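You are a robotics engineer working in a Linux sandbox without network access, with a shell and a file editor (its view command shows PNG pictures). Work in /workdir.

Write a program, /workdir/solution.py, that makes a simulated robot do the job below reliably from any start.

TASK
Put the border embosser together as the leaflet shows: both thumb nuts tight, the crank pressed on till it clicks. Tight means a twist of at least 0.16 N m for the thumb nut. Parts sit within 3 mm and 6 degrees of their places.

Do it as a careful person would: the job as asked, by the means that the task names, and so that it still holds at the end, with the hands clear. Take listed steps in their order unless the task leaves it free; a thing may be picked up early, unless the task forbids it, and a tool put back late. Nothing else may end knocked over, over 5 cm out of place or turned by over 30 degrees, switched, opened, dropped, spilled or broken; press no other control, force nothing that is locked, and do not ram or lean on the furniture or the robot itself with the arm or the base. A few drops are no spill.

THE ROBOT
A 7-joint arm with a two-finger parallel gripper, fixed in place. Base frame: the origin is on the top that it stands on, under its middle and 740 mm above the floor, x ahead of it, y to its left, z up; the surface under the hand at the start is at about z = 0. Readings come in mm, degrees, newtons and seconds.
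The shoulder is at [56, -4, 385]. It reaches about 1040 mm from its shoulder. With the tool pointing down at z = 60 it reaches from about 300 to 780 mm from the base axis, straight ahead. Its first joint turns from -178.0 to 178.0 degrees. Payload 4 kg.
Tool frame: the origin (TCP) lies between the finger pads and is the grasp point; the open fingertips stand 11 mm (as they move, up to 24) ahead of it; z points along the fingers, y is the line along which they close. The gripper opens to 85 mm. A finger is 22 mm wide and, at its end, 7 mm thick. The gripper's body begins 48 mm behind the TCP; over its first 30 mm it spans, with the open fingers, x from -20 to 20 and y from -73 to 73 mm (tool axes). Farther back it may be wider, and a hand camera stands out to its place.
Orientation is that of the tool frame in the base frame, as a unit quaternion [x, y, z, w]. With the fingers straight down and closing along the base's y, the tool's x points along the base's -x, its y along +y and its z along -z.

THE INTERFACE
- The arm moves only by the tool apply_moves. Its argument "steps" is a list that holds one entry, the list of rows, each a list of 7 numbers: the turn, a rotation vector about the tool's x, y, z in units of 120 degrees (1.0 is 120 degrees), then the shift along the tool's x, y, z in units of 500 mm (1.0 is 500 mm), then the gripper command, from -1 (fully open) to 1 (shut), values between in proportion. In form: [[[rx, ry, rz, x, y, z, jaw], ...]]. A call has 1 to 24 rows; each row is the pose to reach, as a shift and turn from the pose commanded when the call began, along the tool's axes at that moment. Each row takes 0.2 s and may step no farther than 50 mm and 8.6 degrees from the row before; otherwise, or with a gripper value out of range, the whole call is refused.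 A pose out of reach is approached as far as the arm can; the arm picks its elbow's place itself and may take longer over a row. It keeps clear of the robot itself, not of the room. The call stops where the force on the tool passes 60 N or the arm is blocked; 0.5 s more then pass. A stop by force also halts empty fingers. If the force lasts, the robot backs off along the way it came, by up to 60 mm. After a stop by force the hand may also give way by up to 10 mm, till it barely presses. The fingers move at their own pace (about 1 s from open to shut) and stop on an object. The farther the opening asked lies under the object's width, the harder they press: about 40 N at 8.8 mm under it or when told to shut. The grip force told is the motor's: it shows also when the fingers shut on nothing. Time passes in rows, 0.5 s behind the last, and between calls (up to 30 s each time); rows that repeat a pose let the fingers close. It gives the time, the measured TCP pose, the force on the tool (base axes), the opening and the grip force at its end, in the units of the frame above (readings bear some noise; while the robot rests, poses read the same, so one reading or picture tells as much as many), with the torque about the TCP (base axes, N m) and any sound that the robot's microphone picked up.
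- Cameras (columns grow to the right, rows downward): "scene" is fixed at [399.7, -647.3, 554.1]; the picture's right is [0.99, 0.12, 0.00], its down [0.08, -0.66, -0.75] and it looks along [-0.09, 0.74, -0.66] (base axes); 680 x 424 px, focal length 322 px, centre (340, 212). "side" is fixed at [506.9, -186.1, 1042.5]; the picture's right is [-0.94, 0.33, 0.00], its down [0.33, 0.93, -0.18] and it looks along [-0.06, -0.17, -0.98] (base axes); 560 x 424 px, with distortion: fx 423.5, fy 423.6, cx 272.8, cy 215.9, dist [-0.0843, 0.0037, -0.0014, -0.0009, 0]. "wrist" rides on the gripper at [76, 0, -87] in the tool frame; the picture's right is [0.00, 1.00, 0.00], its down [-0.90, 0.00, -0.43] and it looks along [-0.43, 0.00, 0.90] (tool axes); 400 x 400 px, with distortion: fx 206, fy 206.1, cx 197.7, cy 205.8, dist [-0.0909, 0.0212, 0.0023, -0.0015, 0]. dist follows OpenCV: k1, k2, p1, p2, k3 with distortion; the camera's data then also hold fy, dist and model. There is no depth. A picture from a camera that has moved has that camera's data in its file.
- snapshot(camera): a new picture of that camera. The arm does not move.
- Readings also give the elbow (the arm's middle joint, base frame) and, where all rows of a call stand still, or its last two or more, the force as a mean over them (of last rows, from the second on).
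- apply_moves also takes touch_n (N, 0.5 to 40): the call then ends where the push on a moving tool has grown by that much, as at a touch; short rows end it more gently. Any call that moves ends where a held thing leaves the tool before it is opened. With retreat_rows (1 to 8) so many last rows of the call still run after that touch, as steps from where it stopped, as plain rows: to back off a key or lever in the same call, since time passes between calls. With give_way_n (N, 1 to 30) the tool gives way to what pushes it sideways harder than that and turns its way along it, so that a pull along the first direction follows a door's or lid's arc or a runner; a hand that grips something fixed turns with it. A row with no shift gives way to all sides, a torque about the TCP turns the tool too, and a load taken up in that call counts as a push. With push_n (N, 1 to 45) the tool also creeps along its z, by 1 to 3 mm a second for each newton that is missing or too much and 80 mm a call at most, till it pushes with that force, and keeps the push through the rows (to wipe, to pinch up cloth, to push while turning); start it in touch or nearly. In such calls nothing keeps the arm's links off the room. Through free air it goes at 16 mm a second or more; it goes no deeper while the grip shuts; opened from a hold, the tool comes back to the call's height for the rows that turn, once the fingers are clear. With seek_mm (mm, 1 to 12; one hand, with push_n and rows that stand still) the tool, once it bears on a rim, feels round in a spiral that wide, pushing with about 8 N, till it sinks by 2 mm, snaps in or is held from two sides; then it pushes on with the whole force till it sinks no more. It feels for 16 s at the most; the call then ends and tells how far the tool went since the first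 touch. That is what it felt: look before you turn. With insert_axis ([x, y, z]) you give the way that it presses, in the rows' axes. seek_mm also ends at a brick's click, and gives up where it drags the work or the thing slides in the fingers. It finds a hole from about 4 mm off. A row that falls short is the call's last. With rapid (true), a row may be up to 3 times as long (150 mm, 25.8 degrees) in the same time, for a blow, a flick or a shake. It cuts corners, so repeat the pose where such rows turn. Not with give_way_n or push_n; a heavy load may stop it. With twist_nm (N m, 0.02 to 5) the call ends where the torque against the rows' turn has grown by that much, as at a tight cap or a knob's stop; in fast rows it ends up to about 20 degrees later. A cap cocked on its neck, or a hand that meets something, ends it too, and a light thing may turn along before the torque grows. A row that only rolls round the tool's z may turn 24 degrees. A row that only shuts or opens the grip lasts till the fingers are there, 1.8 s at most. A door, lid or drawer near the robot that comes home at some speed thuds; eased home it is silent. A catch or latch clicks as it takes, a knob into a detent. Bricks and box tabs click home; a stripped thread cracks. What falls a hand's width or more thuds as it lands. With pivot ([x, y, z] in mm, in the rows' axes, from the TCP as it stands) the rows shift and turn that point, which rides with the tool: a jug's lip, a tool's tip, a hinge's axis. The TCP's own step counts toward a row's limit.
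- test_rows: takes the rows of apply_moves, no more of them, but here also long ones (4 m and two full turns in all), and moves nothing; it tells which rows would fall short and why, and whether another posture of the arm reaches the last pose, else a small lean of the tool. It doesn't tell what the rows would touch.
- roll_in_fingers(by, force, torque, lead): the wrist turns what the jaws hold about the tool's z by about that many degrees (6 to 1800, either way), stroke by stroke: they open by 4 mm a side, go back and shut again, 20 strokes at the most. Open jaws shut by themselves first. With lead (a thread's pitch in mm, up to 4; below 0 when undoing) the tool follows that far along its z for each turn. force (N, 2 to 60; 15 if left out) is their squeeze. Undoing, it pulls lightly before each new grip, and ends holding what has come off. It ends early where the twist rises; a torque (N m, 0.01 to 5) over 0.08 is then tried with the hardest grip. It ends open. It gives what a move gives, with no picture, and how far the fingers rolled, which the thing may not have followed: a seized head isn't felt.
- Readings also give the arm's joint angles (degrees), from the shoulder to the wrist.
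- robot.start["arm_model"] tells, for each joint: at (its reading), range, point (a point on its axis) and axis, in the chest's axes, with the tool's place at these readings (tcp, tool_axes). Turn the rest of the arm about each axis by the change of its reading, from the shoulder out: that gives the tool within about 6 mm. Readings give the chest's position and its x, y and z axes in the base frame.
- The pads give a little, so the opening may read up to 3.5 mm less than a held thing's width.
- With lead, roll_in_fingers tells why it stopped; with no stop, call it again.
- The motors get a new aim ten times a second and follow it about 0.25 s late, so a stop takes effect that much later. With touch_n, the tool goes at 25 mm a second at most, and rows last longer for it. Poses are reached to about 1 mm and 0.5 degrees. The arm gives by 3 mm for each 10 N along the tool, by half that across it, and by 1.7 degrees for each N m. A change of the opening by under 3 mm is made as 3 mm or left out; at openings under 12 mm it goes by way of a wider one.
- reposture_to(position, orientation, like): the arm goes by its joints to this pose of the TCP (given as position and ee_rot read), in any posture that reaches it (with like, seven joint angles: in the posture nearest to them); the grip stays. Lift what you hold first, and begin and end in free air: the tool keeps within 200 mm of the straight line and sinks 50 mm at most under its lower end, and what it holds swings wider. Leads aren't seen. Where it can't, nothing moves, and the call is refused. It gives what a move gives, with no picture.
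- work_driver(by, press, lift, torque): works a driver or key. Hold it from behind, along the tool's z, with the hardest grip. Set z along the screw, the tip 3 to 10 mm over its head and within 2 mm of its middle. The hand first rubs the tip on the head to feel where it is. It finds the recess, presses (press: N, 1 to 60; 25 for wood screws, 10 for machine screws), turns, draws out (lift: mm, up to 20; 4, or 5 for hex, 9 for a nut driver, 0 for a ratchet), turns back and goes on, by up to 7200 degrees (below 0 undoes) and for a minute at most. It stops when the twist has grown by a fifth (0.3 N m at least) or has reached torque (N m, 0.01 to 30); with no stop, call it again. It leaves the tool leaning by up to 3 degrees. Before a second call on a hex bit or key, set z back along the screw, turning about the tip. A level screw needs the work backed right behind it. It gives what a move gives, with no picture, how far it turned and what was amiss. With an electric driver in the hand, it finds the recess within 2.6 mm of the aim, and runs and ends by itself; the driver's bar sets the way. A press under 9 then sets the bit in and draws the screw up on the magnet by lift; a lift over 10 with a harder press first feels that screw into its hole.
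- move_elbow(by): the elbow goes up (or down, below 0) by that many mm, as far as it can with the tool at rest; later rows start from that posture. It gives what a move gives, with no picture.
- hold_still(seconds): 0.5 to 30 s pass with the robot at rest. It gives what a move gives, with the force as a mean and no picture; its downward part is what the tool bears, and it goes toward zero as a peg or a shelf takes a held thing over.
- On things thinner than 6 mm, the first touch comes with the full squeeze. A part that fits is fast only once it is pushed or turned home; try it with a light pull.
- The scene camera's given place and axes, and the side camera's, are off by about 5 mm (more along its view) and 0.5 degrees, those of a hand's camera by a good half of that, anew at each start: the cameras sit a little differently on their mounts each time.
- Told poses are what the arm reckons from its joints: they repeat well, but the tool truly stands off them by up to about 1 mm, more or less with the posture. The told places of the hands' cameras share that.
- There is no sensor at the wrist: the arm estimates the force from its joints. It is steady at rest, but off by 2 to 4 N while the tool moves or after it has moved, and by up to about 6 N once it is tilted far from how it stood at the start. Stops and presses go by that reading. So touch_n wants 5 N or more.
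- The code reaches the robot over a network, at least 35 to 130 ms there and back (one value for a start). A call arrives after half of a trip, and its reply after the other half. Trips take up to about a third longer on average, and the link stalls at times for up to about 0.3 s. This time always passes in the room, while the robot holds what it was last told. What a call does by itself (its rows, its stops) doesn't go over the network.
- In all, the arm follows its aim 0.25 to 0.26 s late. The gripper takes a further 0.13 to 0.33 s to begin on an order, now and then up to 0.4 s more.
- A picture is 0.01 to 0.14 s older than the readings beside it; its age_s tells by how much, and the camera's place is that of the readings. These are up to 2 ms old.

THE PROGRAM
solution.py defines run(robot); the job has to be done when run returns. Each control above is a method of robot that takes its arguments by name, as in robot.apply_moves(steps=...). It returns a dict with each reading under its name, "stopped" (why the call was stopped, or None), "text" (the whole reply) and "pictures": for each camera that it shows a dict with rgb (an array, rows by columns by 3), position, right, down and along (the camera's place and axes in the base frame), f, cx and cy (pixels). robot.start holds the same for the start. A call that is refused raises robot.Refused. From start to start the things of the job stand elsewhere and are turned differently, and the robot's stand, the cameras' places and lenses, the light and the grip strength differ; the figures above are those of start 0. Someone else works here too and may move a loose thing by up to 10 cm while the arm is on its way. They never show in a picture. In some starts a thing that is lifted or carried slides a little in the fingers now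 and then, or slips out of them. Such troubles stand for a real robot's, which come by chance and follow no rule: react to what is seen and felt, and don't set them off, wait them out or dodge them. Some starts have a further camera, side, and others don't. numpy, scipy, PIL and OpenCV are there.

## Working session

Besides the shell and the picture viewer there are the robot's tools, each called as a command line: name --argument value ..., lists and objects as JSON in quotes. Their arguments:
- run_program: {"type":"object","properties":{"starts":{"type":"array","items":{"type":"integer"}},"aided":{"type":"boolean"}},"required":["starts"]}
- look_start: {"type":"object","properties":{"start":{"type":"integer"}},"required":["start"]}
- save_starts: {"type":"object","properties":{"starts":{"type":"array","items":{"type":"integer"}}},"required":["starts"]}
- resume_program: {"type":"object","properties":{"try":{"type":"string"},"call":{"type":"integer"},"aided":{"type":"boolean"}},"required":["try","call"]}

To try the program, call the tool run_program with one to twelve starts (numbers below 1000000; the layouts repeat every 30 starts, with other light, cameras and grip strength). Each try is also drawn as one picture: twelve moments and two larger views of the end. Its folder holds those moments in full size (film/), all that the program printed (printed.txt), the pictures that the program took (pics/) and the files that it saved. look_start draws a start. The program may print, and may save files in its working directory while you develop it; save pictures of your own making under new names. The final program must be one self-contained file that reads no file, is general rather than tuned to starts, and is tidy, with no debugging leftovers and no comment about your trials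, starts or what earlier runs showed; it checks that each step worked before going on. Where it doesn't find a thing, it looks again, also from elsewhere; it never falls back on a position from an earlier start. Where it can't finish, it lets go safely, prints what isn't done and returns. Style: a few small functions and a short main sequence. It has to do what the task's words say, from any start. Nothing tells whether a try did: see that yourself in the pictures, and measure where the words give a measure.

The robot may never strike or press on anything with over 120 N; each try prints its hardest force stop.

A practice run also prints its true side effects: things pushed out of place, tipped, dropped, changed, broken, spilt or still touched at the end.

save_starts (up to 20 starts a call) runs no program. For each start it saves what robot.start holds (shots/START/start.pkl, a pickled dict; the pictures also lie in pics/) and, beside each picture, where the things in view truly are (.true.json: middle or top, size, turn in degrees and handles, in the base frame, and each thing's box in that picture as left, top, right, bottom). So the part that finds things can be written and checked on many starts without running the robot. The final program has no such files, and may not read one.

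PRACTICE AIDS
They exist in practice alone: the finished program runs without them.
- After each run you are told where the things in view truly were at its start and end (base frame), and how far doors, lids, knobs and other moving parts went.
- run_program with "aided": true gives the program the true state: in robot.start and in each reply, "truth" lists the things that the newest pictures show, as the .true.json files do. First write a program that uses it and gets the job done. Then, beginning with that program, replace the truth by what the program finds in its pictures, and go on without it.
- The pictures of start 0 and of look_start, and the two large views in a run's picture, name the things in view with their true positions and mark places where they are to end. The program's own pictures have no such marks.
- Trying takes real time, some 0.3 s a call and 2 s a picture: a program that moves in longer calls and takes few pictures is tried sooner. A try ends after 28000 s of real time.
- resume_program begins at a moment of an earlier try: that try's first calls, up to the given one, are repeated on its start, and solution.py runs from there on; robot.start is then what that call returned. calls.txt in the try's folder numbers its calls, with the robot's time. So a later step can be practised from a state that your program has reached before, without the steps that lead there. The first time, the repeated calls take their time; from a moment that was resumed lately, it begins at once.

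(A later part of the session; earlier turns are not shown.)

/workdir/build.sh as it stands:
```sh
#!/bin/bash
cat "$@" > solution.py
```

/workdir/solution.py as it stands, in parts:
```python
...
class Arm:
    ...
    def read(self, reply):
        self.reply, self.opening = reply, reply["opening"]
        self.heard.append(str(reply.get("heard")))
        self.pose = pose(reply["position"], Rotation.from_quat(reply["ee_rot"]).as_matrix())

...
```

```bash
cd /workdir && sleep 45; cat /tmp/b026.txt; ps aux | grep b1.py | head -3
```

```text
026_start62: ..............552CRA T90 t90>90 s0.55>0.55 e0.8 1.5s | 576CRA T90 t90>90 s0.50>0.50 e0.9 1.6s | 601CRA T90 t90>90 s0.49>0.49 e0.5 1.6s | 625CRA T90 t90>90 s0.48>0.48 e0.8 1.5s | 649CRA T90 t90>90 s0.50>0.50 e0.6 1.5s | 745CRA T90 t90>90 s0.49>0.49 e1.0 1.4s | 
026_start68: .102CRA T90 t90>90 s0.52>0.52 e0.9 1.6s | ...210RUB T90 t90>90 s0.49>0.49 e0.6 0.9s | ........519BUS T180 t180>180 s0.42>0.42 e0.8 0.9s | 543BUS T180 t180>180 s0.49>0.49 e0.5 1.2s | 568BUS T90 t90>90 s0.43>0.43 e0.5 1.2s | 647BUS T180 t180>180 s0.50>0.50 e0.6 1.3s | 
026_start70: ............448BUS T180 t180>180 s0.50>0.50 e1.2 1.0s | 472BUS T180 t180>180 s0.47>0.47 e1.2 0.8s | 520BUS T90 t90>90 s0.39>0.39 e1.2 1.3s | 640BUS T180 t180>180 s0.49>0.49 e1.4 1.3s | 664BUS T180 t180>180 s0.49>0.49 e0.9 1.3s | 688BUS T180 t180>180 s0.47>0.47 e0.8 1.3s | 
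026_start72: 70BRA T73 t76>76 s0.30>0.30 e1.8 1.2s | ....198BRA T90 t90>90 s0.45>0.45 e0.8 1.3s | .........589CRA T90 t90>90 s0.53>0.53 e0.8 1.4s | 613CRA T90 t90>90 s0.52>0.52 e0.8 1.4s | 638CRA T90 t90>90 s0.51>0.51 e0.8 1.5s | 662CRA T90 t90>90 s0.52>0.52 e0.7 1.5s | 686CRA T90 t90>90 s0.51>0.51 e1.0 1.6s | 734CRA T90 t90>90 s0.51>0.51 e0.6 1.5s | 758CRA T90 t90>90 s0.51>0.51 e0.7 1.5s | 782CRA T90 t90>90 s0.51>0.51 e0.7 1.5s | 830CRA T90 t90>90 s0.51>0.51 e0.7 1.6s | 854CRA T90 t90>90 s0.50>0.50 e0.9 1.5s | 
026_start73: ..............550BUS T90 t90>90 s0.44>0.44 e0.6 1.1s | 574BUS T90 t90>90 s0.41>0.41 e0.3 1.2s | ....810CRA T90 t89>89 s0.57>0.57 e1.1 1.5s | 834CRA T90 t90>90 s0.52>0.52 e1.3 1.5s | 859CRA T90 t90>90 s0.49>0.49 e0.5 1.5s | 883CRA T90 t90>90 s0.52>0.52 e0.5 1.6s | 907CRA T90 t90>90 s0.50>0.50 e0.7 1.5s | 955CRA T90 t90>90 s0.50>0.50 e0.6 1.6s | 1027CRA T90 t90>90 s0.51>0.51 e0.8 1.5s | 1075CRA T90 t90>90 s0.50>0.50 e1.0 1.5s | 
026_start74: .103BUS T2 t0>0 s0.53>0.53 e1.0 1.2s | ...........430CRA T90 t90>90 s0.48>0.48 e1.4 1.9s | ...630CRA T90 t90>90 s0.51>0.51 e1.4 1.8s | 654CRA T90 t90>90 s0.53>0.53 e0.6 1.5s | 678CRA T90 t90>90 s0.51>0.51 e0.5 1.5s | 702CRA T90 t90>90 s0.52>0.52 e0.7 1.5s | 750CRA T90 t90>90 s0.51>0.51 e0.5 1.5s | 826CRA T90 t90>90 s0.52>0.52 e0.9 1.5s | !!850CRA T85 t90>90 s0.50>0.50 e0.9 1.4s | 875CRA T90 t90>90 s0.50>0.50 e0.9 1.5s | 899CRA T90 t90>90 s0.51>0.51 e0.5 1.5s | 
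026_start76: 70CRA T90 t90>90 s0.44>0.44 e0.6 1.5s | ..........397BUS T59 t60>60 s0.54>0.54 e0.8 1.2s | ...579CRA T90 t90>90 s0.50>0.50 e1.1 1.4s | 603CRA T90 t90>90 s0.50>0.50 e1.0 1.5s | 627CRA T90 t90>90 s0.51>0.51 e1.3 1.3s | 699CRA T90 t90>90 s0.50>0.50 e0.8 1.3s | 723CRA T90 t90>90 s0.51>0.51 e0.9 1.4s | 771CRA T90 t90>90 s0.52>0.52 e0.8 1.4s | 795CRA T90 t90>90 s0.50>0.50 e1.0 1.4s | 
026_start77: 70BUS T59 t60>60 s0.46>0.46 e1.2 1.1s | ............514BUS T90 t90>90 s0.38>0.38 e0.1 1.1s | 522CRA T90 t90>90 s0.53>0.53 e1.3 1.4s | .580BUS T90 t90>90 s0.37>0.37 e0.3 1.1s | .688NUT T37 t0>38 s0.41>0.45 e1.4 0.9s | .808CRA T90 t90>90 s0.51>0.51 e0.7 1.4s | 832CRA T90 t90>90 s0.49>0.49 e1.3 1.3s | 856CRA T90 t90>90 s0.48>0.48 e0.8 1.4s | 880CRA T90 t90>90 s0.49>0.49 e1.0 1.4s | 904CRA T90 t90>90 s0.49>0.49 e0.5 1.3s | 928CRA T90 t90>90 s0.49>0.49 e0.8 1.4s | 952CRA T90 t90>90 s0.48>0.48 e1.1 1.5s | 976CRA T90 t90>90 s0.50>0.50 e0.6 1.4s | 1000CRA T90 t90>90 s0.51>0.51 e1.1 1.4s | 1048CRA T90 t90>90 s0.48>0.48 e1.1 1.3s | 
026_start79: .78NUT T43 t43>43 s0.47>0.47 e0.9 1.0s | ...............!!749NUT T37 t32>32 s0.48>0.48 e1.0 0.9s | .824CRA T90 t90>90 s0.52>0.52 e0.7 1.3s | 848CRA T90 t90>90 s0.52>0.52 e0.6 1.3s | 873CRA T90 t90>90 s0.53>0.53 e0.5 1.3s | 897CRA T90 t90>90 s0.51>0.51 e0.6 1.3s | 921CRA T90 t90>90 s0.53>0.53 e0.5 1.3s | 945CRA T90 t90>90 s0.51>0.51 e0.8 1.4s | 969CRA T90 t90>90 s0.51>0.51 e0.5 1.3s | 993CRA T90 t90>90 s0.50>0.50 e0.5 1.3s | 1065CRA T90 t90>90 s0.51>0.51 e1.1 1.3s | 1089CRA T90 t90>90 s0.52>0.52 e1.1 1.3s | 
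026_start80: .....!!126BUS T9 t0>0 s0.43>0.43 e1.7 1.5s | ........404BUS T90 t90>90 s0.38>0.38 e0.4 1.1s | 
026_start83: !!72BUS T65 t60>60 s0.40>0.40 e0.4 1.2s | ..........369CRA T90 t90>90 s0.51>0.51 e0.9 1.5s | ...584CRA T90 t90>90 s0.49>0.49 e1.1 1.4s | 608CRA T90 t90>90 s0.49>0.49 e0.8 1.5s | 632CRA T90 t90>90 s0.51>0.51 e0.8 1.5s | 704CRA T90 t90>90 s0.50>0.50 e0.6 1.4s | 752CRA T90 t90>90 s0.50>0.50 e0.6 1.3s | agent     7682  0.0  0.0   4320  2660 ?        S    04:30   0:00 grep b1.py
```

```bash
cd /workdir && ./build.sh src/[a-w]_*.py hooks.py && python3 -c "import ast;ast.parse(open('solution.py').read())" && cp -r src old/src_029 && cat hooks.py lg.py
```

```text
# ================= development hooks
import builtins,pickle,time,traceback,os
np.set_printoptions(precision=1,suppress=True,linewidth=220)
def log(*a): builtins.print(*a,file=open('log.txt','a'))
class G: calls=0; truth=[]; w=None; t=0; pics=0; last=None
NAMES={n:v for n,v in list(globals().items()) if isinstance(v,Shape)}
def nm(shape): return next(n for n,v in NAMES.items() if v is shape)
def side(r):
    w=apply(pose(r['position'],Rotation.from_quat(r['ee_rot']).as_matrix()),WRIST); return (r['elbow']-SHOULDER)@np.cross(UP,unit((w-SHOULDER)*(1,1,0)))
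class Spy:
    def __init__(s,r): s.r=r; s.start=r.start; s.Refused=r.Refused
    def __getattr__(s,n):
        def f(**k):
            G.calls+=1
            try: r=getattr(s.r,n)(**k)
            except s.Refused as e: log(f'  #{G.calls} REFUSED',n,e); raise
            G.t=r.get('time_s',G.t)
            if n=='snapshot': G.truth=r.get('truth',[])
            ex={a:b for a,b in r.items() if a not in ('time_s','position','ee_rot','wrist_force','moment','opening','finger_force','joint angles','elbow','chest position','chest axes','text','pictures','truth','stopped','mean force','stops so far') and 'hardest press' not in a and 'joints allow' not in a and 'stopped in' not in a}
            if 'elbow' in r and G.w and G.w.table:
                e=apply(inverse(G.w.table.board.pose),r['elbow'])
                if e[0]>570 and e[2]<680 or e[1]>400 and e[2]<400: log(f'  #{G.calls} ELBOW',e,r['joint angles'])
            if n=='test_rows':
                if 'every row' not in r['text']: log(f'  #{G.calls} test:',r['text'][:200].replace('\n',' '))
            elif n!='snapshot' and (ex or n=='reposture_to' or r.get('stopped') and 'as much as was asked' not in r['stopped'] and 'torque grew' not in r['stopped']): log(f'  #{G.calls}',n,{a:b for a,b in k.items() if a in('touch_n','push_n','twist_nm')},(r.get('stopped') or '')[:90],ex,'F',r.get('wrist_force'))
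            return r
        return f
def tru(part):
    key={'BRASS':'brass','RUBBER':'rubber'}.get(nm(part.shape),nm(part.shape).lower())
    c=[t for t in G.truth if key in t['name']]
    if not c: return ''
    t=min(c,key=lambda t:np.linalg.norm(t['centre']-part.middle)); return f" [err {part.middle-t['centre']} t{t['tilt']}]"
def desc(p): return f"{nm(p.shape)} {apply(inverse(G.w.table.base.pose),p.middle)} t{tilt_of(p.pose):.0f} s{p.share:.2f}"+tru(p)
def state():
    w=G.w; t=w.table; f=lambda x:(nm(x.shape),x.pose,x.share)
    return dict(mount=w.camera.mount,gains=w.camera.gains,jaws=w.arm.jaws,calls=G.calls,table=t and dict(board=f(t.board),blocks=f(t.blocks),base=f(t.base),leaflet=f(t.leaflet),loose=[f(p) for p in t.loose],fitted={k:f(p) for k,p in t.fitted.items()}))
def restore(d):
    f=lambda x:Thing(NAMES[x[0]],x[1],x[2]); d=d['table']; t=Table(d['board'][1])
    t.board,t.blocks,t.base,t.leaflet=(f(d[k]) for k in('board','blocks','base','leaflet')); t.loose=[f(x) for x in d['loose']]; t.fitted={k:f(x) for k,x in d['fitted'].items()}; return t
def hook(owner,name,after=None,before=None):
    old=owner[name] if isinstance(owner,dict) else getattr(owner,name)
    def new(*a,**k):
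        if before: before(*a,**k)
        try: r=old(*a,**k)
        except Failed as e:
            if not getattr(e,'seen',0): log(f'  #{G.calls} FAILED in {name}: {e}; pos',G.w.arm.pose[:3,3],'op',G.w.arm.opening); e.seen=1
            raise
        if after: after(r,*a,**k)
        return r
    if isinstance(owner,dict): owner[name]=new
    else: setattr(owner,name,new)
def saw(v,w):
    v.n=G.calls; pickle.dump(dict(pic={**v.picture,'rgb':cv2.imencode('.png',v.picture['rgb'])[1]},pose=w.arm.pose,opening=w.arm.opening,truth=G.truth,state=state()),open(f'v{G.calls:04d}.pk','wb'))
def mark(tag):
    def f(w,n=''): pickle.dump(state(),open(f's{G.calls:04d}.pk','wb')); log(f'#{G.calls} t{G.t:.0f} cpu{time.process_time():.0f} == {tag} {n}')
    return f
def planned(pl,table,part,seat,j):
    if not pl: return log("  NO PLAN",desc(part))
    g=pl.put.goal; log(f"  plan {'seat' if g.host is table.base else 'stage %s t%.0f'%(g.seat.place[:3,3],tilt_of(g.seat.place))} cost {pl.cost:.1f} w{pl.width} tip {apply(pl.grip,(0,0,tip_depth(pl.width)))} lean {180-tilt_of(part.pose@pl.pick.turn@pl.grip):.0f}/{180-tilt_of(g.seat.place@pl.put.turn@pl.grip):.0f} gaps {pl.pick.gap}/{pl.put.gap}")
gl=globals()
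hook(Worker,'look',saw)
for n in ('travel','put','move_part','locate','find_table','check_base'): hook(Worker,n)
hook(gl,'advance')
hook(Worker,'learn_camera',lambda r,w:log('  base',w.table.base.pose[:3,3],'%.1f'%heading(w.table.base.pose[:3,0]),'mount',w.camera.mount[:3,3],turn_of(w.camera.mount),'gains',w.camera.gains.round(2).tolist()))
hook(Worker,'take_stock',lambda r,w:log('  stock:',*[desc(p).split(' [err')[0]+';' for p in w.table.loose],'MISSING',[k.name for k in STOCK if w.table.missing(k)],'leaflet',(inverse(w.table.board.pose)@w.table.leaflet.pose)[:3,3]),mark('stock'))
hook(Table,'review',lambda r,t,p,v:log(f'  #{G.calls} review',desc(p),'' if r else 'REJECTED'))
hook(Table,'is_gone',lambda r,t,p,v:r and log(f'  #{G.calls} GONE',desc(p)))
_rate=rate
def rate(shape,views,place):
    r=_rate(shape,views,place); G.rated=[*G.rated[-1:],(r,place)]; return r
G.rated=[]
def sat(r,t,p,v):
    s,pl=G.rated[0]; log(f'  #{G.calls} sits',r,apply(pl,p.shape.middle)-p.middle,'s%.2f'%s,'raised %.2f'%G.rated[1][0],tru(p),'base %.2f'%t.base.share)
hook(Table,'sits',sat)
def fb0(t,v): G.b0=t.base.pose
def fb(r,t,v):
    d=inverse(G.b0)@t.base.pose
    if t.base.share<0.36 or distance(d,np.eye(4))>1.5 or abs(heading(d[:3,0]))>1: log(f'  #{G.calls} BASE',r,len(v),'s%.2f'%t.base.share,d[:2,3],'%.1f'%heading(d[:3,0]),[(np.round(apply(inverse(t.base.pose),x['centre'])[:2],1),round(wrap(x['yaw']-heading(t.base.pose[:3,0])),1)) for x in G.truth if x['name']=='embosser base'])
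hook(Table,'find_base',fb,fb0)
hook(Worker,'pick',lambda r,w,p,pl:log(f'  #{G.calls} picked off',(r-inverse(pl.grip))[:3,3],'op',w.arm.opening,w.arm.reply['finger_force']))
hook(gl,'find_held',lambda r,k,v,tool,h:log(f'  #{G.calls} held change',(r-h)[:3,3],'%.1f'%turn_of(r@inverse(h))[1],tru(Thing(k,tool@r))))
hook(Worker,'lower',lambda r,w,tool,seat,aside:log(f'  #{G.calls} lower',r,w.arm.pose[:3,3]-tool[:3,3]))
hook(gl,'plan_move',planned)
hook(gl,'fill_seat',None,mark('fill_seat'))
for n in ('tighten','press_crank'): hook(gl,n,None,lambda w,k,n=n:mark(n)(w,k))
_init=Worker.__init__
def init(s,robot): _init(s,robot); G.w=s
Worker.__init__=init
def print(*a): log(*a); builtins.print(*a)
_run=run
def run(robot):
    try: _run(Spy(robot))
    except Exception: log(traceback.format_exc())
    log(f'#{G.calls} t{G.t:.0f} cpu{time.process_time():.0f} end')
# condensed view of run logs: only what is unusual
import sys,re,numpy as np
for run in sys.argv[1:]:
    print('=====',run); seat=''; el=[0]; rolls=[]
    for l in open(run+'/log.txt'):
        l=l.rstrip(); vec=lambda pat:np.array(re.search(pat+r' ?\[([^\]]*)\]',l)[1].split(),float)
        if '== fill_seat' in l: seat='S'+l.split()[-1]; continue
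        if '== stock' in l or '== tighten' in l or '== press' in l or l.startswith('  base'): continue
        if 'ELBOW' in l:
            el.append(1)
            if len(el)>4: continue
        if 'roll_in' in l:
            rolls.append(re.search(r"rolled': ([-\d]+)",l)[1]+'s'*('torque' in l)+l.split('fingers {}')[1].split('{')[0][:60].strip()*('torque' not in l)+''.join(re.findall('heard.{12}',l))); continue
        if rolls:
            r=' '.join(rolls); rolls=[]
            if not re.fullmatch(r'720 720 720 (9\d|1[0-4]\d)s \d\d?s \d\d?s',r): print('  ROLL',r)
        if re.match(r'  #6 BASE True',l) or "{'heard': 'snap'}" in l and "'push_n': 35" in l: continue
        if 'reposture_to' in l: continue
        l=re.sub(r'stopped in row \d+: |; the commanded[^{]*|the tool went since the first touch|apply_moves| F \[.*','',l)
        err=np.abs(vec('err')).max() if '[err' in l else 0
        if 'stock:' in l: l='  stock: '+' '.join(x for x in l.split('MISSING')[0][9:].split(';') if not re.search(r' t0 s(0\.[3-9]|1)|CRANK.* t9. s0.[4-9]',x))+' MISSING'+l.split('MISSING')[1].split('leaflet')[0]
        elif ' review ' in l:
            T=re.search(r'\] t(\d+)\]',l); t=re.search(r'\] t(\d+) s(\S+)',l)
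            if 'REJ' not in l and err<1.6 and (not T or abs(int(T[1])-int(t[1]))<6) and float(t[2])>0.26: continue
        elif 'plan seat' in l and 'gaps 7/7' in l or 'plan seat' in l and float(l.split()[3])<5: continue
        elif 'picked off' in l and np.abs(vec('off')).max()<1.6: continue
        elif 'held change' in l and err<1.6 and np.abs(vec('change')).max()<2: continue
        elif 'lower True' in l and np.abs(vec('True')).max()<2.5: continue
        elif 'sits True' in l and err<1.6 and float(re.search(r' s(\S+)',l.split(']',1)[1])[1])>0.25: continue
        l=re.sub(r' +',' ',l).replace('[ ','[')
        print(seat,l[:int(230)]); seat=''
```

run_program --starts '[120,121,123,124,125,126,127,136,138,140,142,143]' --aided true

```text
start 120: the program ran to its end; ended at 1292 s after 650 calls; force stops 0; side effects: none; picture: runs/029_start120/film.png
truly, at the start (base frame, mm): bronze bush middle [141.0, -310.0, 16.0], turned -147.0 degrees; bronze bush middle [607.0, -410.0, 16.0], turned -167.0 degrees; bronze bush middle [445.0, -409.0, 16.0], turned -147.0 degrees; bronze bush middle [639.0, -341.0, 16.0], turned -96.0 degrees; brass pattern roller middle [272.0, -204.0, 51.0], turned -15.0 degrees; rubber roller middle [623.0, -160.0, 42.0], turned 50.0 degrees; strip guide middle [220.0, -190.0, 34.0], turned -20.0 degrees; spacer sleeve middle [225.0, -270.0, 31.0], turned 0.0 degrees; strip guide middle [730.0, -190.0, 34.0], turned 20.0 degrees; spacer sleeve middle [725.0, -270.0, 31.0], turned 0.0 degrees; bridge plate middle [475.0, -332.0, 22.0], turned 0.0 degrees; thumb nut middle [360.0, -312.0, 15.0], turned 50.0 degrees; thumb nut middle [789.0, -374.0, 15.0], turned 32.0 degrees; hand crank middle [208.0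, -322.0, 17.0], turned -3.0 degrees; border embosser leaflet middle [531.0, 21.0, 133.0], turned -4.0 degrees; embosser base middle [475.0, -230.0, 50.0], turned 0.0 degrees
truly, at the end (base frame, mm): bronze bush middle [491.0, -231.0, 79.0], turned -102.0 degrees; bronze bush middle [460.0, -231.0, 79.0], turned -168.0 degrees; bronze bush middle [491.0, -231.0, 25.0], turned -132.0 degrees; bronze bush middle [460.0, -230.0, 25.0], turned -96.0 degrees; brass pattern roller middle [491.0, -231.0, 60.0], turned 14.0 degrees; rubber roller middle [460.0, -231.0, 51.0], turned 35.0 degrees; strip guide middle [476.0, -202.0, 42.0], turned 180.0 degrees; spacer sleeve middle [538.0, -231.0, 47.0], turned 30.0 degrees; strip guide middle [475.0, -259.0, 42.0], turned 0.0 degrees; spacer sleeve middle [414.0, -230.0, 47.0], turned -15.0 degrees; bridge plate middle [475.0, -231.0, 74.0], turned 0.0 degrees; thumb nut middle [537.0, -230.0, 85.0], turned -68.0 degrees; thumb nut middle [413.0, -230.0, 85.0], turned -93.0 degrees; hand crank middle [510.0, -231.0, 113.0], turned -1.0 degrees; embosser base middle [475.0, -230.0, 50.0], turned 0.0 degrees; border embosser board middle [475.0, -280.0, 13.0], turned 0.0 degrees

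start 121: the program ran to its end; ended at 2622 s after 2169 calls; force stops 0; side effects: none; picture: runs/029_start121/film.png
truly, at the start (base frame, mm): bronze bush middle [200.0, -320.0, 16.0], turned -86.0 degrees; bronze bush middle [647.0, -428.0, 16.0], turned 47.0 degrees; bronze bush middle [367.0, -330.0, 16.0], turned 30.0 degrees; bronze bush middle [573.0, -393.0, 16.0], turned -11.0 degrees; brass pattern roller middle [576.0, -152.0, 51.0], turned 107.0 degrees; rubber roller middle [659.0, -163.0, 42.0], turned 90.0 degrees; strip guide middle [220.0, -190.0, 34.0], turned -20.0 degrees; spacer sleeve middle [225.0, -270.0, 31.0], turned 0.0 degrees; strip guide middle [730.0, -190.0, 34.0], turned 20.0 degrees; spacer sleeve middle [725.0, -270.0, 31.0], turned 0.0 degrees; bridge plate middle [475.0, -332.0, 22.0], turned 0.0 degrees; thumb nut middle [163.0, -170.0, 15.0], turned -7.0 degrees; thumb nut middle [793.0, -262.0, 15.0], turned -95.0 degrees; hand crank middle [468.0, -444.0, 13.0], turned -9.0 degrees; embosser base middle [475.0, -230.0, 50.0], turned 0.0 degrees; border embosser board middle [475.0, -280.0, 13.0], turned 0.0 degrees
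truly, at the end (base frame, mm): bronze bush middle [490.0, -230.0, 25.0], turned -55.0 degrees; bronze bush middle [647.0, -429.0, 16.0], turned 48.0 degrees; bronze bush middle [460.0, -230.0, 25.0], turned 49.0 degrees; bronze bush middle [649.0, -380.0, 16.0], turned -13.0 degrees; brass pattern roller middle [490.0, -230.0, 60.0], turned 107.0 degrees; rubber roller middle [460.0, -230.0, 51.0], turned 75.0 degrees; strip guide middle [475.0, -201.0, 42.0], turned -179.0 degrees; spacer sleeve middle [225.0, -270.0, 31.0], turned 0.0 degrees; strip guide middle [730.0, -190.0, 34.0], turned 20.0 degrees; spacer sleeve middle [725.0, -270.0, 31.0], turned 0.0 degrees; bridge plate middle [475.0, -332.0, 22.0], turned 0.0 degrees; thumb nut middle [163.0, -170.0, 15.0], turned -7.0 degrees; thumb nut middle [793.0, -262.0, 15.0], turned -95.0 degrees; hand crank middle [468.0, -444.0, 13.0], turned -9.0 degrees; embosser base middle [475.0, -230.0, 50.0], turned 0.0 degrees; border embosser board middle [475.0, -280.0, 13.0], turned 0.0 degrees
The embosser is not finished: the base was lost from sight

start 123: the program ran to its end; ended at 1233 s after 609 calls; force stops 0; side effects: none; picture: runs/029_start123/film.png
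truly, at the start (base frame, mm): bronze bush middle [694.0, 403.0, 16.0], turned -44.0 degrees; bronze bush middle [549.0, 345.0, 16.0], turned -51.0 degrees; bronze bush middle [655.0, 446.0, 16.0], turned 91.0 degrees; bronze bush middle [319.0, 441.0, 16.0], turned -22.0 degrees; brass pattern roller middle [527.0, 181.0, 51.0], turned -142.0 degrees; rubber roller middle [265.0, 204.0, 42.0], turned 165.0 degrees; strip guide middle [680.0, 240.0, 34.0], turned 160.0 degrees; spacer sleeve middle [675.0, 320.0, 31.0], turned -180.0 degrees; strip guide middle [170.0, 240.0, 34.0], turned -160.0 degrees; spacer sleeve middle [175.0, 320.0, 31.0], turned -180.0 degrees; bridge plate middle [425.0, 382.0, 22.0], turned -180.0 degrees; thumb nut middle [749.0, 280.0, 15.0], turned -39.0 degrees; thumb nut middle [101.0, 351.0, 15.0], turned 124.0 degrees; hand crank middle [263.0, 426.0, 17.0], turned -79.0 degrees; border embosser leaflet middle [478.0, 42.0, 133.0], turned 179.0 degrees; embosser base middle [425.0, 280.0, 50.0], turned -180.0 degrees
truly, at the end (base frame, mm): bronze bush middle [441.0, 280.0, 25.0], turned -43.0 degrees; bronze bush middle [441.0, 280.0, 79.0], turned -50.0 degrees; bronze bush middle [410.0, 280.0, 79.0], turned 74.0 degrees; bronze bush middle [410.0, 280.0, 25.0], turned -52.0 degrees; brass pattern roller middle [410.0, 281.0, 60.0], turned -142.0 degrees; rubber roller middle [441.0, 280.0, 51.0], turned 150.0 degrees; strip guide middle [425.0, 309.0, 42.0], turned -180.0 degrees; spacer sleeve middle [487.0, 280.0, 47.0], turned -180.0 degrees; strip guide middle [425.0, 251.0, 42.0], turned -180.0 degrees; spacer sleeve middle [363.0, 280.0, 47.0], turned 150.0 degrees; bridge plate middle [425.0, 280.0, 74.0],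 turned -180.0 degrees; thumb nut middle [363.0, 280.0, 85.0], turned -143.0 degrees; thumb nut middle [487.0, 280.0, 85.0], turned -64.0 degrees; hand crank middle [391.0, 281.0, 113.0], turned 180.0 degrees; embosser base middle [425.0, 280.0, 50.0], turned 180.0 degrees; border embosser board middle [425.0, 330.0, 13.0], turned 180.0 degrees

start 124: the program ran to its end; ended at 1310 s after 640 calls; force stops 0; side effects: none; picture: runs/029_start124/film.png
truly, at the start (base frame, mm): bronze bush middle [708.0, 214.0, 16.0], turned 161.0 degrees; bronze bush middle [77.0, 418.0, 16.0], turned 75.0 degrees; bronze bush middle [675.0, 266.0, 16.0], turned -177.0 degrees; bronze bush middle [376.0, 488.0, 9.0], turned 43.0 degrees; brass pattern roller middle [466.0, 191.0, 51.0], turned -51.0 degrees; rubber roller middle [250.0, 186.0, 42.0], turned 125.0 degrees; strip guide middle [630.0, 240.0, 34.0], turned 160.0 degrees; spacer sleeve middle [625.0, 320.0, 31.0], turned 180.0 degrees; strip guide middle [120.0, 240.0, 34.0], turned -160.0 degrees; spacer sleeve middle [125.0, 320.0, 31.0], turned 180.0 degrees; bridge plate middle [375.0, 382.0, 22.0], turned 180.0 degrees; thumb nut middle [255.0, 309.0, 15.0], turned 12.0 degrees; thumb nut middle [184.0, 475.0, 15.0], turned -109.0 degrees; hand crank middle [545.0, 482.0, 13.0], turned 73.0 degrees; border embosser board middle [375.0, 330.0, 13.0], turned 180.0 degrees; embosser base middle [375.0, 280.0, 50.0], turned 180.0 degrees
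truly, at the end (base frame, mm): bronze bush middle [360.0, 281.0, 25.0], turned 175.0 degrees; bronze bush middle [361.0, 281.0, 79.0], turned 15.0 degrees; bronze bush middle [391.0, 281.0, 79.0], turned -161.0 degrees; bronze bush middle [391.0, 280.0, 25.0], turned 28.0 degrees; brass pattern roller middle [360.0, 281.0, 60.0], turned -52.0 degrees; rubber roller middle [391.0, 280.0, 51.0], turned 126.0 degrees; strip guide middle [375.0, 309.0, 42.0], turned 179.0 degrees; spacer sleeve middle [437.0, 281.0, 47.0], turned -180.0 degrees; strip guide middle [375.0, 252.0, 42.0], turned 0.0 degrees; spacer sleeve middle [314.0, 280.0, 47.0], turned 150.0 degrees; bridge plate middle [376.0, 281.0, 74.0], turned 180.0 degrees; thumb nut middle [437.0, 280.0, 85.0], turned -103.0 degrees; thumb nut middle [313.0, 280.0, 85.0], turned 90.0 degrees; hand crank middle [341.0, 281.0, 113.0], turned 180.0 degrees; embosser base middle [375.0, 280.0, 50.0], turned 180.0 degrees; border embosser board middle [375.0, 330.0, 13.0], turned 180.0 degrees

start 125: the program ran to its end; ended at 1374 s after 699 calls; force stops 0; side effects: none; picture: runs/029_start125/film.png
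truly, at the start (base frame, mm): bronze bush middle [689.0, 328.0, 16.0], turned 66.0 degrees; bronze bush middle [59.0, 360.0, 16.0], turned 116.0 degrees; bronze bush middle [421.0, 433.0, 16.0], turned 105.0 degrees; bronze bush middle [63.0, 283.0, 16.0], turned -175.0 degrees; brass pattern roller middle [582.0, 232.0, 51.0], turned -73.0 degrees; rubber roller middle [502.0, 191.0, 42.0], turned -114.0 degrees; strip guide middle [630.0, 240.0, 34.0], turned 160.0 degrees; spacer sleeve middle [625.0, 320.0, 31.0], turned -180.0 degrees; strip guide middle [120.0, 240.0, 34.0], turned -160.0 degrees; spacer sleeve middle [125.0, 320.0, 31.0], turned -180.0 degrees; bridge plate middle [375.0, 382.0, 22.0], turned -180.0 degrees; thumb nut middle [479.0, 460.0, 15.0], turned -102.0 degrees; thumb nut middle [312.0, 439.0, 15.0], turned -40.0 degrees; hand crank middle [189.0, 492.0, 13.0], turned 144.0 degrees; border embosser leaflet middle [358.0, 20.0, 133.0], turned 177.0 degrees; embosser base middle [375.0, 280.0, 50.0], turned -180.0 degrees
truly, at the end (base frame, mm): bronze bush middle [391.0, 281.0, 79.0], turned 81.0 degrees; bronze bush middle [360.0, 280.0, 25.0], turned 54.0 degrees; bronze bush middle [360.0, 281.0, 79.0], turned 94.0 degrees; bronze bush middle [391.0, 280.0, 25.0], turned 141.0 degrees; brass pattern roller middle [360.0, 281.0, 60.0], turned -74.0 degrees; rubber roller middle [391.0, 281.0, 51.0], turned -99.0 degrees; strip guide middle [375.0, 251.0, 42.0], turned -179.0 degrees; spacer sleeve middle [437.0, 280.0, 47.0], turned 180.0 degrees; strip guide middle [375.0, 309.0, 42.0], turned -180.0 degrees; spacer sleeve middle [313.0, 280.0, 47.0], turned 151.0 degrees; bridge plate middle [376.0, 280.0, 74.0], turned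 -180.0 degrees; thumb nut middle [313.0, 280.0, 85.0], turned 122.0 degrees; thumb nut middle [437.0, 280.0, 85.0], turned 157.0 degrees; hand crank middle [341.0, 280.0, 113.0], turned -179.0 degrees; embosser base middle [375.0, 280.0, 50.0], turned -180.0 degrees; border embosser board middle [375.0, 330.0, 13.0], turned 180.0 degrees

start 126: the program ran to its end; ended at 1273 s after 649 calls; force stops 0; side effects: none; picture: runs/029_start126/film.png
truly, at the start (base frame, mm): bronze bush middle [519.0, 245.0, 10.0], turned 155.0 degrees; bronze bush middle [386.0, 98.0, 16.0], turned 97.0 degrees; bronze bush middle [590.0, -27.0, 16.0], turned -126.0 degrees; bronze bush middle [404.0, 281.0, 16.0], turned -116.0 degrees; brass pattern roller middle [517.0, -148.0, 51.0], turned 155.0 degrees; rubber roller middle [325.0, 77.0, 43.0], turned -84.0 degrees; strip guide middle [615.0, -205.0, 34.0], turned 115.0 degrees; spacer sleeve middle [668.0, -145.0, 31.0], turned 135.0 degrees; strip guide middle [254.0, 156.0, 34.0], turned 155.0 degrees; spacer sleeve middle [315.0, 209.0, 31.0], turned 135.0 degrees; bridge plate middle [535.0, 76.0, 22.0], turned 135.0 degrees; thumb nut middle [532.0, 190.0, 15.0], turned -143.0 degrees; thumb nut middle [462.0, 218.0, 15.0], turned -122.0 degrees; hand crank middle [334.0, 308.0, 17.0], turned 51.0 degrees; border embosser leaflet middle [343.0, -221.0, 133.0], turned 141.0 degrees; embosser base middle [463.0, 4.0, 50.0], turned 135.0 degrees
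truly, at the end (base frame, mm): bronze bush middle [453.0, 14.0, 79.0], turned 106.0 degrees; bronze bush middle [453.0, 15.0, 25.0], turned 82.0 degrees; bronze bush middle [475.0, -7.0, 25.0], turned -132.0 degrees; bronze bush middle [475.0, -8.0, 79.0], turned -161.0 degrees; brass pattern roller middle [453.0, 14.0, 60.0], turned 139.0 degrees; rubber roller middle [475.0, -8.0, 51.0], turned -84.0 degrees; strip guide middle [484.0, 25.0, 42.0], turned 135.0 degrees; spacer sleeve middle [420.0, 47.0, 47.0], turned 150.0 degrees; strip guide middle [443.0, -17.0, 42.0], turned 135.0 degrees; spacer sleeve middle [508.0, -40.0, 47.0], turned 90.0 degrees; bridge plate middle [464.0, 3.0, 74.0], turned 135.0 degrees; thumb nut middle [420.0, 47.0, 85.0], turned 85.0 degrees; thumb nut middle [507.0, -40.0, 85.0], turned 74.0 degrees; hand crank middle [439.0, 28.0, 113.0], turned 135.0 degrees; embosser base middle [463.0, 4.0, 50.0], turned 135.0 degrees; border embosser board middle [499.0, 39.0, 13.0], turned 135.0 degrees

start 127: the program ran to its end; ended at 1333 s after 639 calls; force stops 0; side effects: none; picture: runs/029_start127/film.png
truly, at the start (base frame, mm): bronze bush middle [669.0, 206.0, 16.0], turned -4.0 degrees; bronze bush middle [268.0, 369.0, 16.0], turned -9.0 degrees; bronze bush middle [721.0, 294.0, 16.0], turned 26.0 degrees; bronze bush middle [40.0, 376.0, 16.0], turned 160.0 degrees; brass pattern roller middle [573.0, 223.0, 51.0], turned -170.0 degrees; rubber roller middle [488.0, 221.0, 42.0], turned 13.0 degrees; strip guide middle [630.0, 240.0, 34.0], turned 160.0 degrees; spacer sleeve middle [625.0, 320.0, 31.0], turned -180.0 degrees; strip guide middle [120.0, 240.0, 34.0], turned -160.0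 degrees; spacer sleeve middle [125.0, 320.0, 31.0], turned 180.0 degrees; bridge plate middle [375.0, 382.0, 22.0], turned -180.0 degrees; thumb nut middle [412.0, 479.0, 15.0], turned -158.0 degrees; thumb nut middle [57.0, 320.0, 15.0], turned 161.0 degrees; hand crank middle [162.0, 455.0, 17.0], turned -55.0 degrees; border embosser leaflet middle [428.0, 9.0, 133.0], turned -166.0 degrees; embosser base middle [375.0, 280.0, 50.0], turned -180.0 degrees
truly, at the end (base frame, mm): bronze bush middle [391.0, 280.0, 79.0], turned 24.0 degrees; bronze bush middle [391.0, 280.0, 25.0], turned -8.0 degrees; bronze bush middle [360.0, 280.0, 25.0], turned 11.0 degrees; bronze bush middle [360.0, 280.0, 79.0], turned 98.0 degrees; brass pattern roller middle [360.0, 280.0, 60.0], turned -171.0 degrees; rubber roller middle [391.0, 280.0, 51.0], turned 28.0 degrees; strip guide middle [375.0, 309.0, 42.0], turned 180.0 degrees; spacer sleeve middle [314.0, 280.0, 47.0], turned -166.0 degrees; strip guide middle [375.0, 251.0, 42.0], turned 1.0 degrees; spacer sleeve middle [438.0, 280.0, 47.0], turned 134.0 degrees; bridge plate middle [375.0, 280.0, 74.0], turned 180.0 degrees; thumb nut middle [313.0, 280.0, 85.0], turned 55.0 degrees; thumb nut middle [437.0, 280.0, 85.0], turned -27.0 degrees; hand crank middle [341.0, 280.0, 113.0], turned -180.0 degrees; embosser base middle [375.0, 280.0, 50.0], turned 180.0 degrees; border embosser board middle [375.0, 330.0, 13.0], turned 180.0 degrees

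start 136: the program ran to its end; ended at 1323 s after 686 calls; force stops 0; side effects: none; picture: runs/029_start136/film.png
truly, at the start (base frame, mm): bronze bush middle [698.0, -36.0, 16.0], turned 0.0 degrees; bronze bush middle [612.0, 84.0, 16.0], turned 150.0 degrees; bronze bush middle [793.0, -80.0, 16.0], turned -150.0 degrees; bronze bush middle [548.0, 216.0, 10.0], turned 139.0 degrees; brass pattern roller middle [473.0, -124.0, 51.0], turned 141.0 degrees; rubber roller middle [367.0, -15.0, 42.0], turned -154.0 degrees; strip guide middle [615.0, -205.0, 34.0], turned 115.0 degrees; spacer sleeve middle [668.0, -145.0, 31.0], turned 135.0 degrees; strip guide middle [254.0, 156.0, 34.0], turned 155.0 degrees; spacer sleeve middle [315.0, 209.0, 31.0], turned 135.0 degrees; bridge plate middle [535.0, 76.0, 22.0], turned 135.0 degrees; thumb nut middle [623.0, -282.0, 15.0], turned -91.0 degrees; thumb nut middle [234.0, 261.0, 15.0], turned 62.0 degrees; hand crank middle [632.0, -68.0, 17.0], turned 138.0 degrees; embosser base middle [463.0, 4.0, 50.0], turned 135.0 degrees; border embosser board middle [498.0, 39.0, 13.0], turned 135.0 degrees
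truly, at the end (base frame, mm): bronze bush middle [453.0, 14.0, 25.0], turned -15.0 degrees; bronze bush middle [474.0, -7.0, 79.0], turned 135.0 degrees; bronze bush middle [474.0, -7.0, 25.0], turned -148.0 degrees; bronze bush middle [453.0, 15.0, 79.0], turned 78.0 degrees; brass pattern roller middle [453.0, 15.0, 60.0], turned 124.0 degrees; rubber roller middle [474.0, -8.0, 51.0], turned -155.0 degrees; strip guide middle [443.0, -17.0, 42.0], turned 135.0 degrees; spacer sleeve middle [419.0, 48.0, 47.0], turned 150.0 degrees; strip guide middle [484.0, 24.0, 42.0], turned 135.0 degrees; spacer sleeve middle [507.0, -40.0, 47.0], turned 89.0 degrees; bridge plate middle [464.0, 4.0, 74.0], turned 135.0 degrees; thumb nut middle [420.0, 48.0, 85.0], turned -179.0 degrees; thumb nut middle [507.0, -40.0, 85.0], turned -130.0 degrees; hand crank middle [439.0, 28.0, 113.0], turned 135.0 degrees; embosser base middle [463.0, 4.0, 50.0], turned 135.0 degrees; border embosser board middle [499.0, 39.0, 13.0], turned 135.0 degrees

start 138: the program ran to its end; ended at 2101 s after 1917 calls; force stops 0; side effects: none; picture: runs/029_start138/film.png
truly, at the start (base frame, mm): bronze bush middle [607.0, 227.0, 16.0], turned 165.0 degrees; bronze bush middle [327.0, 408.0, 16.0], turned 104.0 degrees; bronze bush middle [730.0, 192.0, 16.0], turned -39.0 degrees; bronze bush middle [171.0, 343.0, 16.0], turned 123.0 degrees; brass pattern roller middle [647.0, -9.0, 43.0], turned 9.0 degrees; rubber roller middle [376.0, 141.0, 42.0], turned -35.0 degrees; strip guide middle [680.0, 190.0, 34.0], turned 160.0 degrees; spacer sleeve middle [675.0, 270.0, 31.0], turned -180.0 degrees; strip guide middle [170.0, 190.0, 34.0], turned -160.0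 degrees; spacer sleeve middle [175.0, 270.0, 31.0], turned 180.0 degrees; bridge plate middle [425.0, 332.0, 22.0], turned 180.0 degrees; thumb nut middle [718.0, 343.0, 15.0], turned 1.0 degrees; thumb nut middle [441.0, 412.0, 15.0], turned -98.0 degrees; hand crank middle [511.0, 398.0, 17.0], turned 161.0 degrees; embosser base middle [425.0, 230.0, 50.0], turned 180.0 degrees; border embosser leaflet middle [381.0, -3.0, 133.0], turned 178.0 degrees
truly, at the end (base frame, mm): bronze bush middle [607.0, 227.0, 16.0], turned 165.0 degrees; bronze bush middle [440.0, 230.0, 25.0], turned 75.0 degrees; bronze bush middle [731.0, 260.0, 16.0], turned -27.0 degrees; bronze bush middle [410.0, 230.0, 25.0], turned 82.0 degrees; brass pattern roller middle [577.0, 2.0, 18.0], turned 86.0 degrees; rubber roller middle [441.0, 230.0, 51.0], turned -36.0 degrees; strip guide middle [680.0, 190.0, 34.0], turned 160.0 degrees; spacer sleeve middle [675.0, 270.0, 31.0], turned -180.0 degrees; strip guide middle [170.0, 190.0, 34.0], turned -160.0 degrees; spacer sleeve middle [175.0, 270.0, 31.0], turned -180.0 degrees; bridge plate middle [425.0, 332.0, 22.0], turned -180.0 degrees; thumb nut middle [718.0, 343.0, 15.0], turned 1.0 degrees; thumb nut middle [441.0, 412.0, 15.0], turned -98.0 degrees; hand crank middle [511.0, 398.0, 17.0], turned 161.0 degrees; embosser base middle [425.0, 230.0, 50.0], turned -180.0 degrees; border embosser board middle [425.0, 280.0, 13.0], turned -180.0 degrees
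The embosser is not finished: the base was lost from sight

start 140: the program ran to its end; ended at 1371 s after 659 calls; force stops 0; side effects: none; picture: runs/029_start140/film.png
truly, at the start (base frame, mm): bronze bush middle [639.0, 428.0, 16.0], turned -123.0 degrees; bronze bush middle [532.0, 329.0, 16.0], turned 76.0 degrees; bronze bush middle [465.0, 397.0, 16.0], turned 109.0 degrees; bronze bush middle [406.0, 375.0, 17.0], turned 106.0 degrees; brass pattern roller middle [686.0, 88.0, 43.0], turned 134.0 degrees; rubber roller middle [396.0, 140.0, 42.0], turned -18.0 degrees; strip guide middle [680.0, 190.0, 34.0], turned 160.0 degrees; spacer sleeve middle [675.0, 270.0, 31.0], turned 180.0 degrees; strip guide middle [170.0, 190.0, 34.0], turned -160.0 degrees; spacer sleeve middle [175.0, 270.0, 31.0], turned 180.0 degrees; bridge plate middle [425.0, 332.0, 22.0], turned 180.0 degrees; thumb nut middle [761.0, 293.0, 15.0], turned -52.0 degrees; thumb nut middle [246.0, 408.0, 15.0], turned -52.0 degrees; hand crank middle [160.0, 350.0, 17.0], turned -37.0 degrees; embosser base middle [425.0, 230.0, 50.0], turned -180.0 degrees; border embosser leaflet middle [423.0, -31.0, 133.0], turned 169.0 degrees
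truly, at the end (base frame, mm): bronze bush middle [410.0, 230.0, 79.0], turned -141.0 degrees; bronze bush middle [441.0, 230.0, 25.0], turned 77.0 degrees; bronze bush middle [440.0, 230.0, 79.0], turned 95.0 degrees; bronze bush middle [410.0, 230.0, 25.0], turned 57.0 degrees; brass pattern roller middle [410.0, 230.0, 60.0], turned 133.0 degrees; rubber roller middle [440.0, 231.0, 51.0], turned -4.0 degrees; strip guide middle [426.0, 202.0, 42.0], turned 180.0 degrees; spacer sleeve middle [364.0, 230.0, 47.0], turned -180.0 degrees; strip guide middle [425.0, 259.0, 42.0], turned 0.0 degrees; spacer sleeve middle [487.0, 230.0, 47.0], turned 150.0 degrees; bridge plate middle [425.0, 230.0, 74.0], turned 180.0 degrees; thumb nut middle [363.0, 230.0, 85.0], turned 176.0 degrees; thumb nut middle [487.0, 230.0, 85.0], turned 153.0 degrees; hand crank middle [391.0, 230.0, 113.0], turned -180.0 degrees; embosser base middle [425.0, 230.0, 50.0], turned 180.0 degrees; border embosser board middle [425.0, 280.0, 13.0], turned -180.0 degrees

start 142: the program ran to its end; ended at 1215 s after 607 calls; force stops 0; side effects: none; picture: runs/029_start142/film.png
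truly, at the start (base frame, mm): bronze bush middle [641.0, -232.0, 16.0], turned 46.0 degrees; bronze bush middle [324.0, 270.0, 16.0], turned -83.0 degrees; bronze bush middle [560.0, -78.0, 16.0], turned 51.0 degrees; bronze bush middle [286.0, 299.0, 16.0], turned -81.0 degrees; brass pattern roller middle [410.0, -62.0, 51.0], turned -165.0 degrees; rubber roller middle [370.0, 74.0, 42.0], turned 140.0 degrees; strip guide middle [615.0, -205.0, 34.0], turned 115.0 degrees; spacer sleeve middle [668.0, -145.0, 31.0], turned 135.0 degrees; strip guide middle [254.0, 156.0, 34.0], turned 155.0 degrees; spacer sleeve middle [315.0, 209.0, 31.0], turned 135.0 degrees; bridge plate middle [535.0, 76.0, 22.0], turned 135.0 degrees; thumb nut middle [724.0, -65.0, 15.0], turned -81.0 degrees; thumb nut middle [604.0, 132.0, 15.0], turned -140.0 degrees; hand crank middle [655.0, 71.0, 17.0], turned 145.0 degrees; embosser base middle [463.0, 4.0, 50.0], turned 135.0 degrees; border embosser board middle [498.0, 39.0, 13.0], turned 135.0 degrees
truly, at the end (base frame, mm): bronze bush middle [475.0, -7.0, 79.0], turned 62.0 degrees; bronze bush middle [453.0, 15.0, 25.0], turned -143.0 degrees; bronze bush middle [454.0, 15.0, 79.0], turned 53.0 degrees; bronze bush middle [474.0, -7.0, 25.0], turned -141.0 degrees; brass pattern roller middle [453.0, 15.0, 60.0], turned 179.0 degrees; rubber roller middle [475.0, -7.0, 51.0], turned 126.0 degrees; strip guide middle [484.0, 24.0, 42.0], turned 135.0 degrees; spacer sleeve middle [420.0, 48.0, 47.0], turned 151.0 degrees; strip guide middle [443.0, -16.0, 42.0], turned 136.0 degrees; spacer sleeve middle [507.0, -40.0, 47.0], turned 86.0 degrees; bridge plate middle [464.0, 4.0, 74.0], turned 135.0 degrees; thumb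 nut middle [507.0, -40.0, 85.0], turned 154.0 degrees; thumb nut middle [420.0, 48.0, 85.0], turned 79.0 degrees; hand crank middle [440.0, 28.0, 113.0], turned 135.0 degrees; embosser base middle [463.0, 4.0, 50.0], turned 135.0 degrees; border embosser board middle [499.0, 39.0, 13.0], turned 135.0 degrees

start 143: the program ran to its end; ended at 1581 s after 871 calls; force stops 0; side effects: none; picture: runs/029_start143/film.png
truly, at the start (base frame, mm): bronze bush middle [769.0, -122.0, 16.0], turned -135.0 degrees; bronze bush middle [421.0, 269.0, 16.0], turned -60.0 degrees; bronze bush middle [671.0, 90.0, 10.0], turned 153.0 degrees; bronze bush middle [547.0, 194.0, 16.0], turned 118.0 degrees; brass pattern roller middle [520.0, -162.0, 51.0], turned 111.0 degrees; rubber roller middle [272.0, 76.0, 42.0], turned 176.0 degrees; strip guide middle [615.0, -205.0, 34.0], turned 115.0 degrees; spacer sleeve middle [668.0, -145.0, 31.0], turned 135.0 degrees; strip guide middle [255.0, 156.0, 34.0], turned 155.0 degrees; spacer sleeve middle [315.0, 209.0, 31.0], turned 135.0 degrees; bridge plate middle [535.0, 76.0, 22.0], turned 135.0 degrees; thumb nut middle [656.0, -191.0, 15.0], turned 24.0 degrees; thumb nut middle [237.0, 218.0, 15.0], turned -134.0 degrees; hand crank middle [466.0, 257.0, 17.0], turned -141.0 degrees; border embosser leaflet middle [331.0, -242.0, 133.0], turned 126.0 degrees; embosser base middle [463.0, 4.0, 50.0], turned 135.0 degrees
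truly, at the end (base frame, mm): bronze bush middle [475.0, -7.0, 25.0], turned -120.0 degrees; bronze bush middle [475.0, -7.0, 79.0], turned -45.0 degrees; bronze bush middle [453.0, 15.0, 79.0], turned 117.0 degrees; bronze bush middle [453.0, 14.0, 25.0], turned 88.0 degrees; brass pattern roller middle [453.0, 14.0, 60.0], turned 95.0 degrees; rubber roller middle [475.0, -7.0, 51.0], turned 161.0 degrees; strip guide middle [443.0, -17.0, 42.0], turned 135.0 degrees; spacer sleeve middle [508.0, -40.0, 47.0], turned 150.0 degrees; strip guide middle [484.0, 24.0, 42.0], turned 135.0 degrees; spacer sleeve middle [419.0, 47.0, 47.0], turned 90.0 degrees; bridge plate middle [464.0, 4.0, 74.0], turned 135.0 degrees; thumb nut middle [507.0, -40.0, 85.0], turned -61.0 degrees; thumb nut middle [420.0, 48.0, 85.0], turned 52.0 degrees; hand crank middle [439.0, 27.0, 113.0], turned 139.0 degrees; embosser base middle [463.0, 4.0, 50.0], turned 135.0 degrees; border embosser board middle [499.0, 39.0, 13.0], turned 135.0 degrees
```

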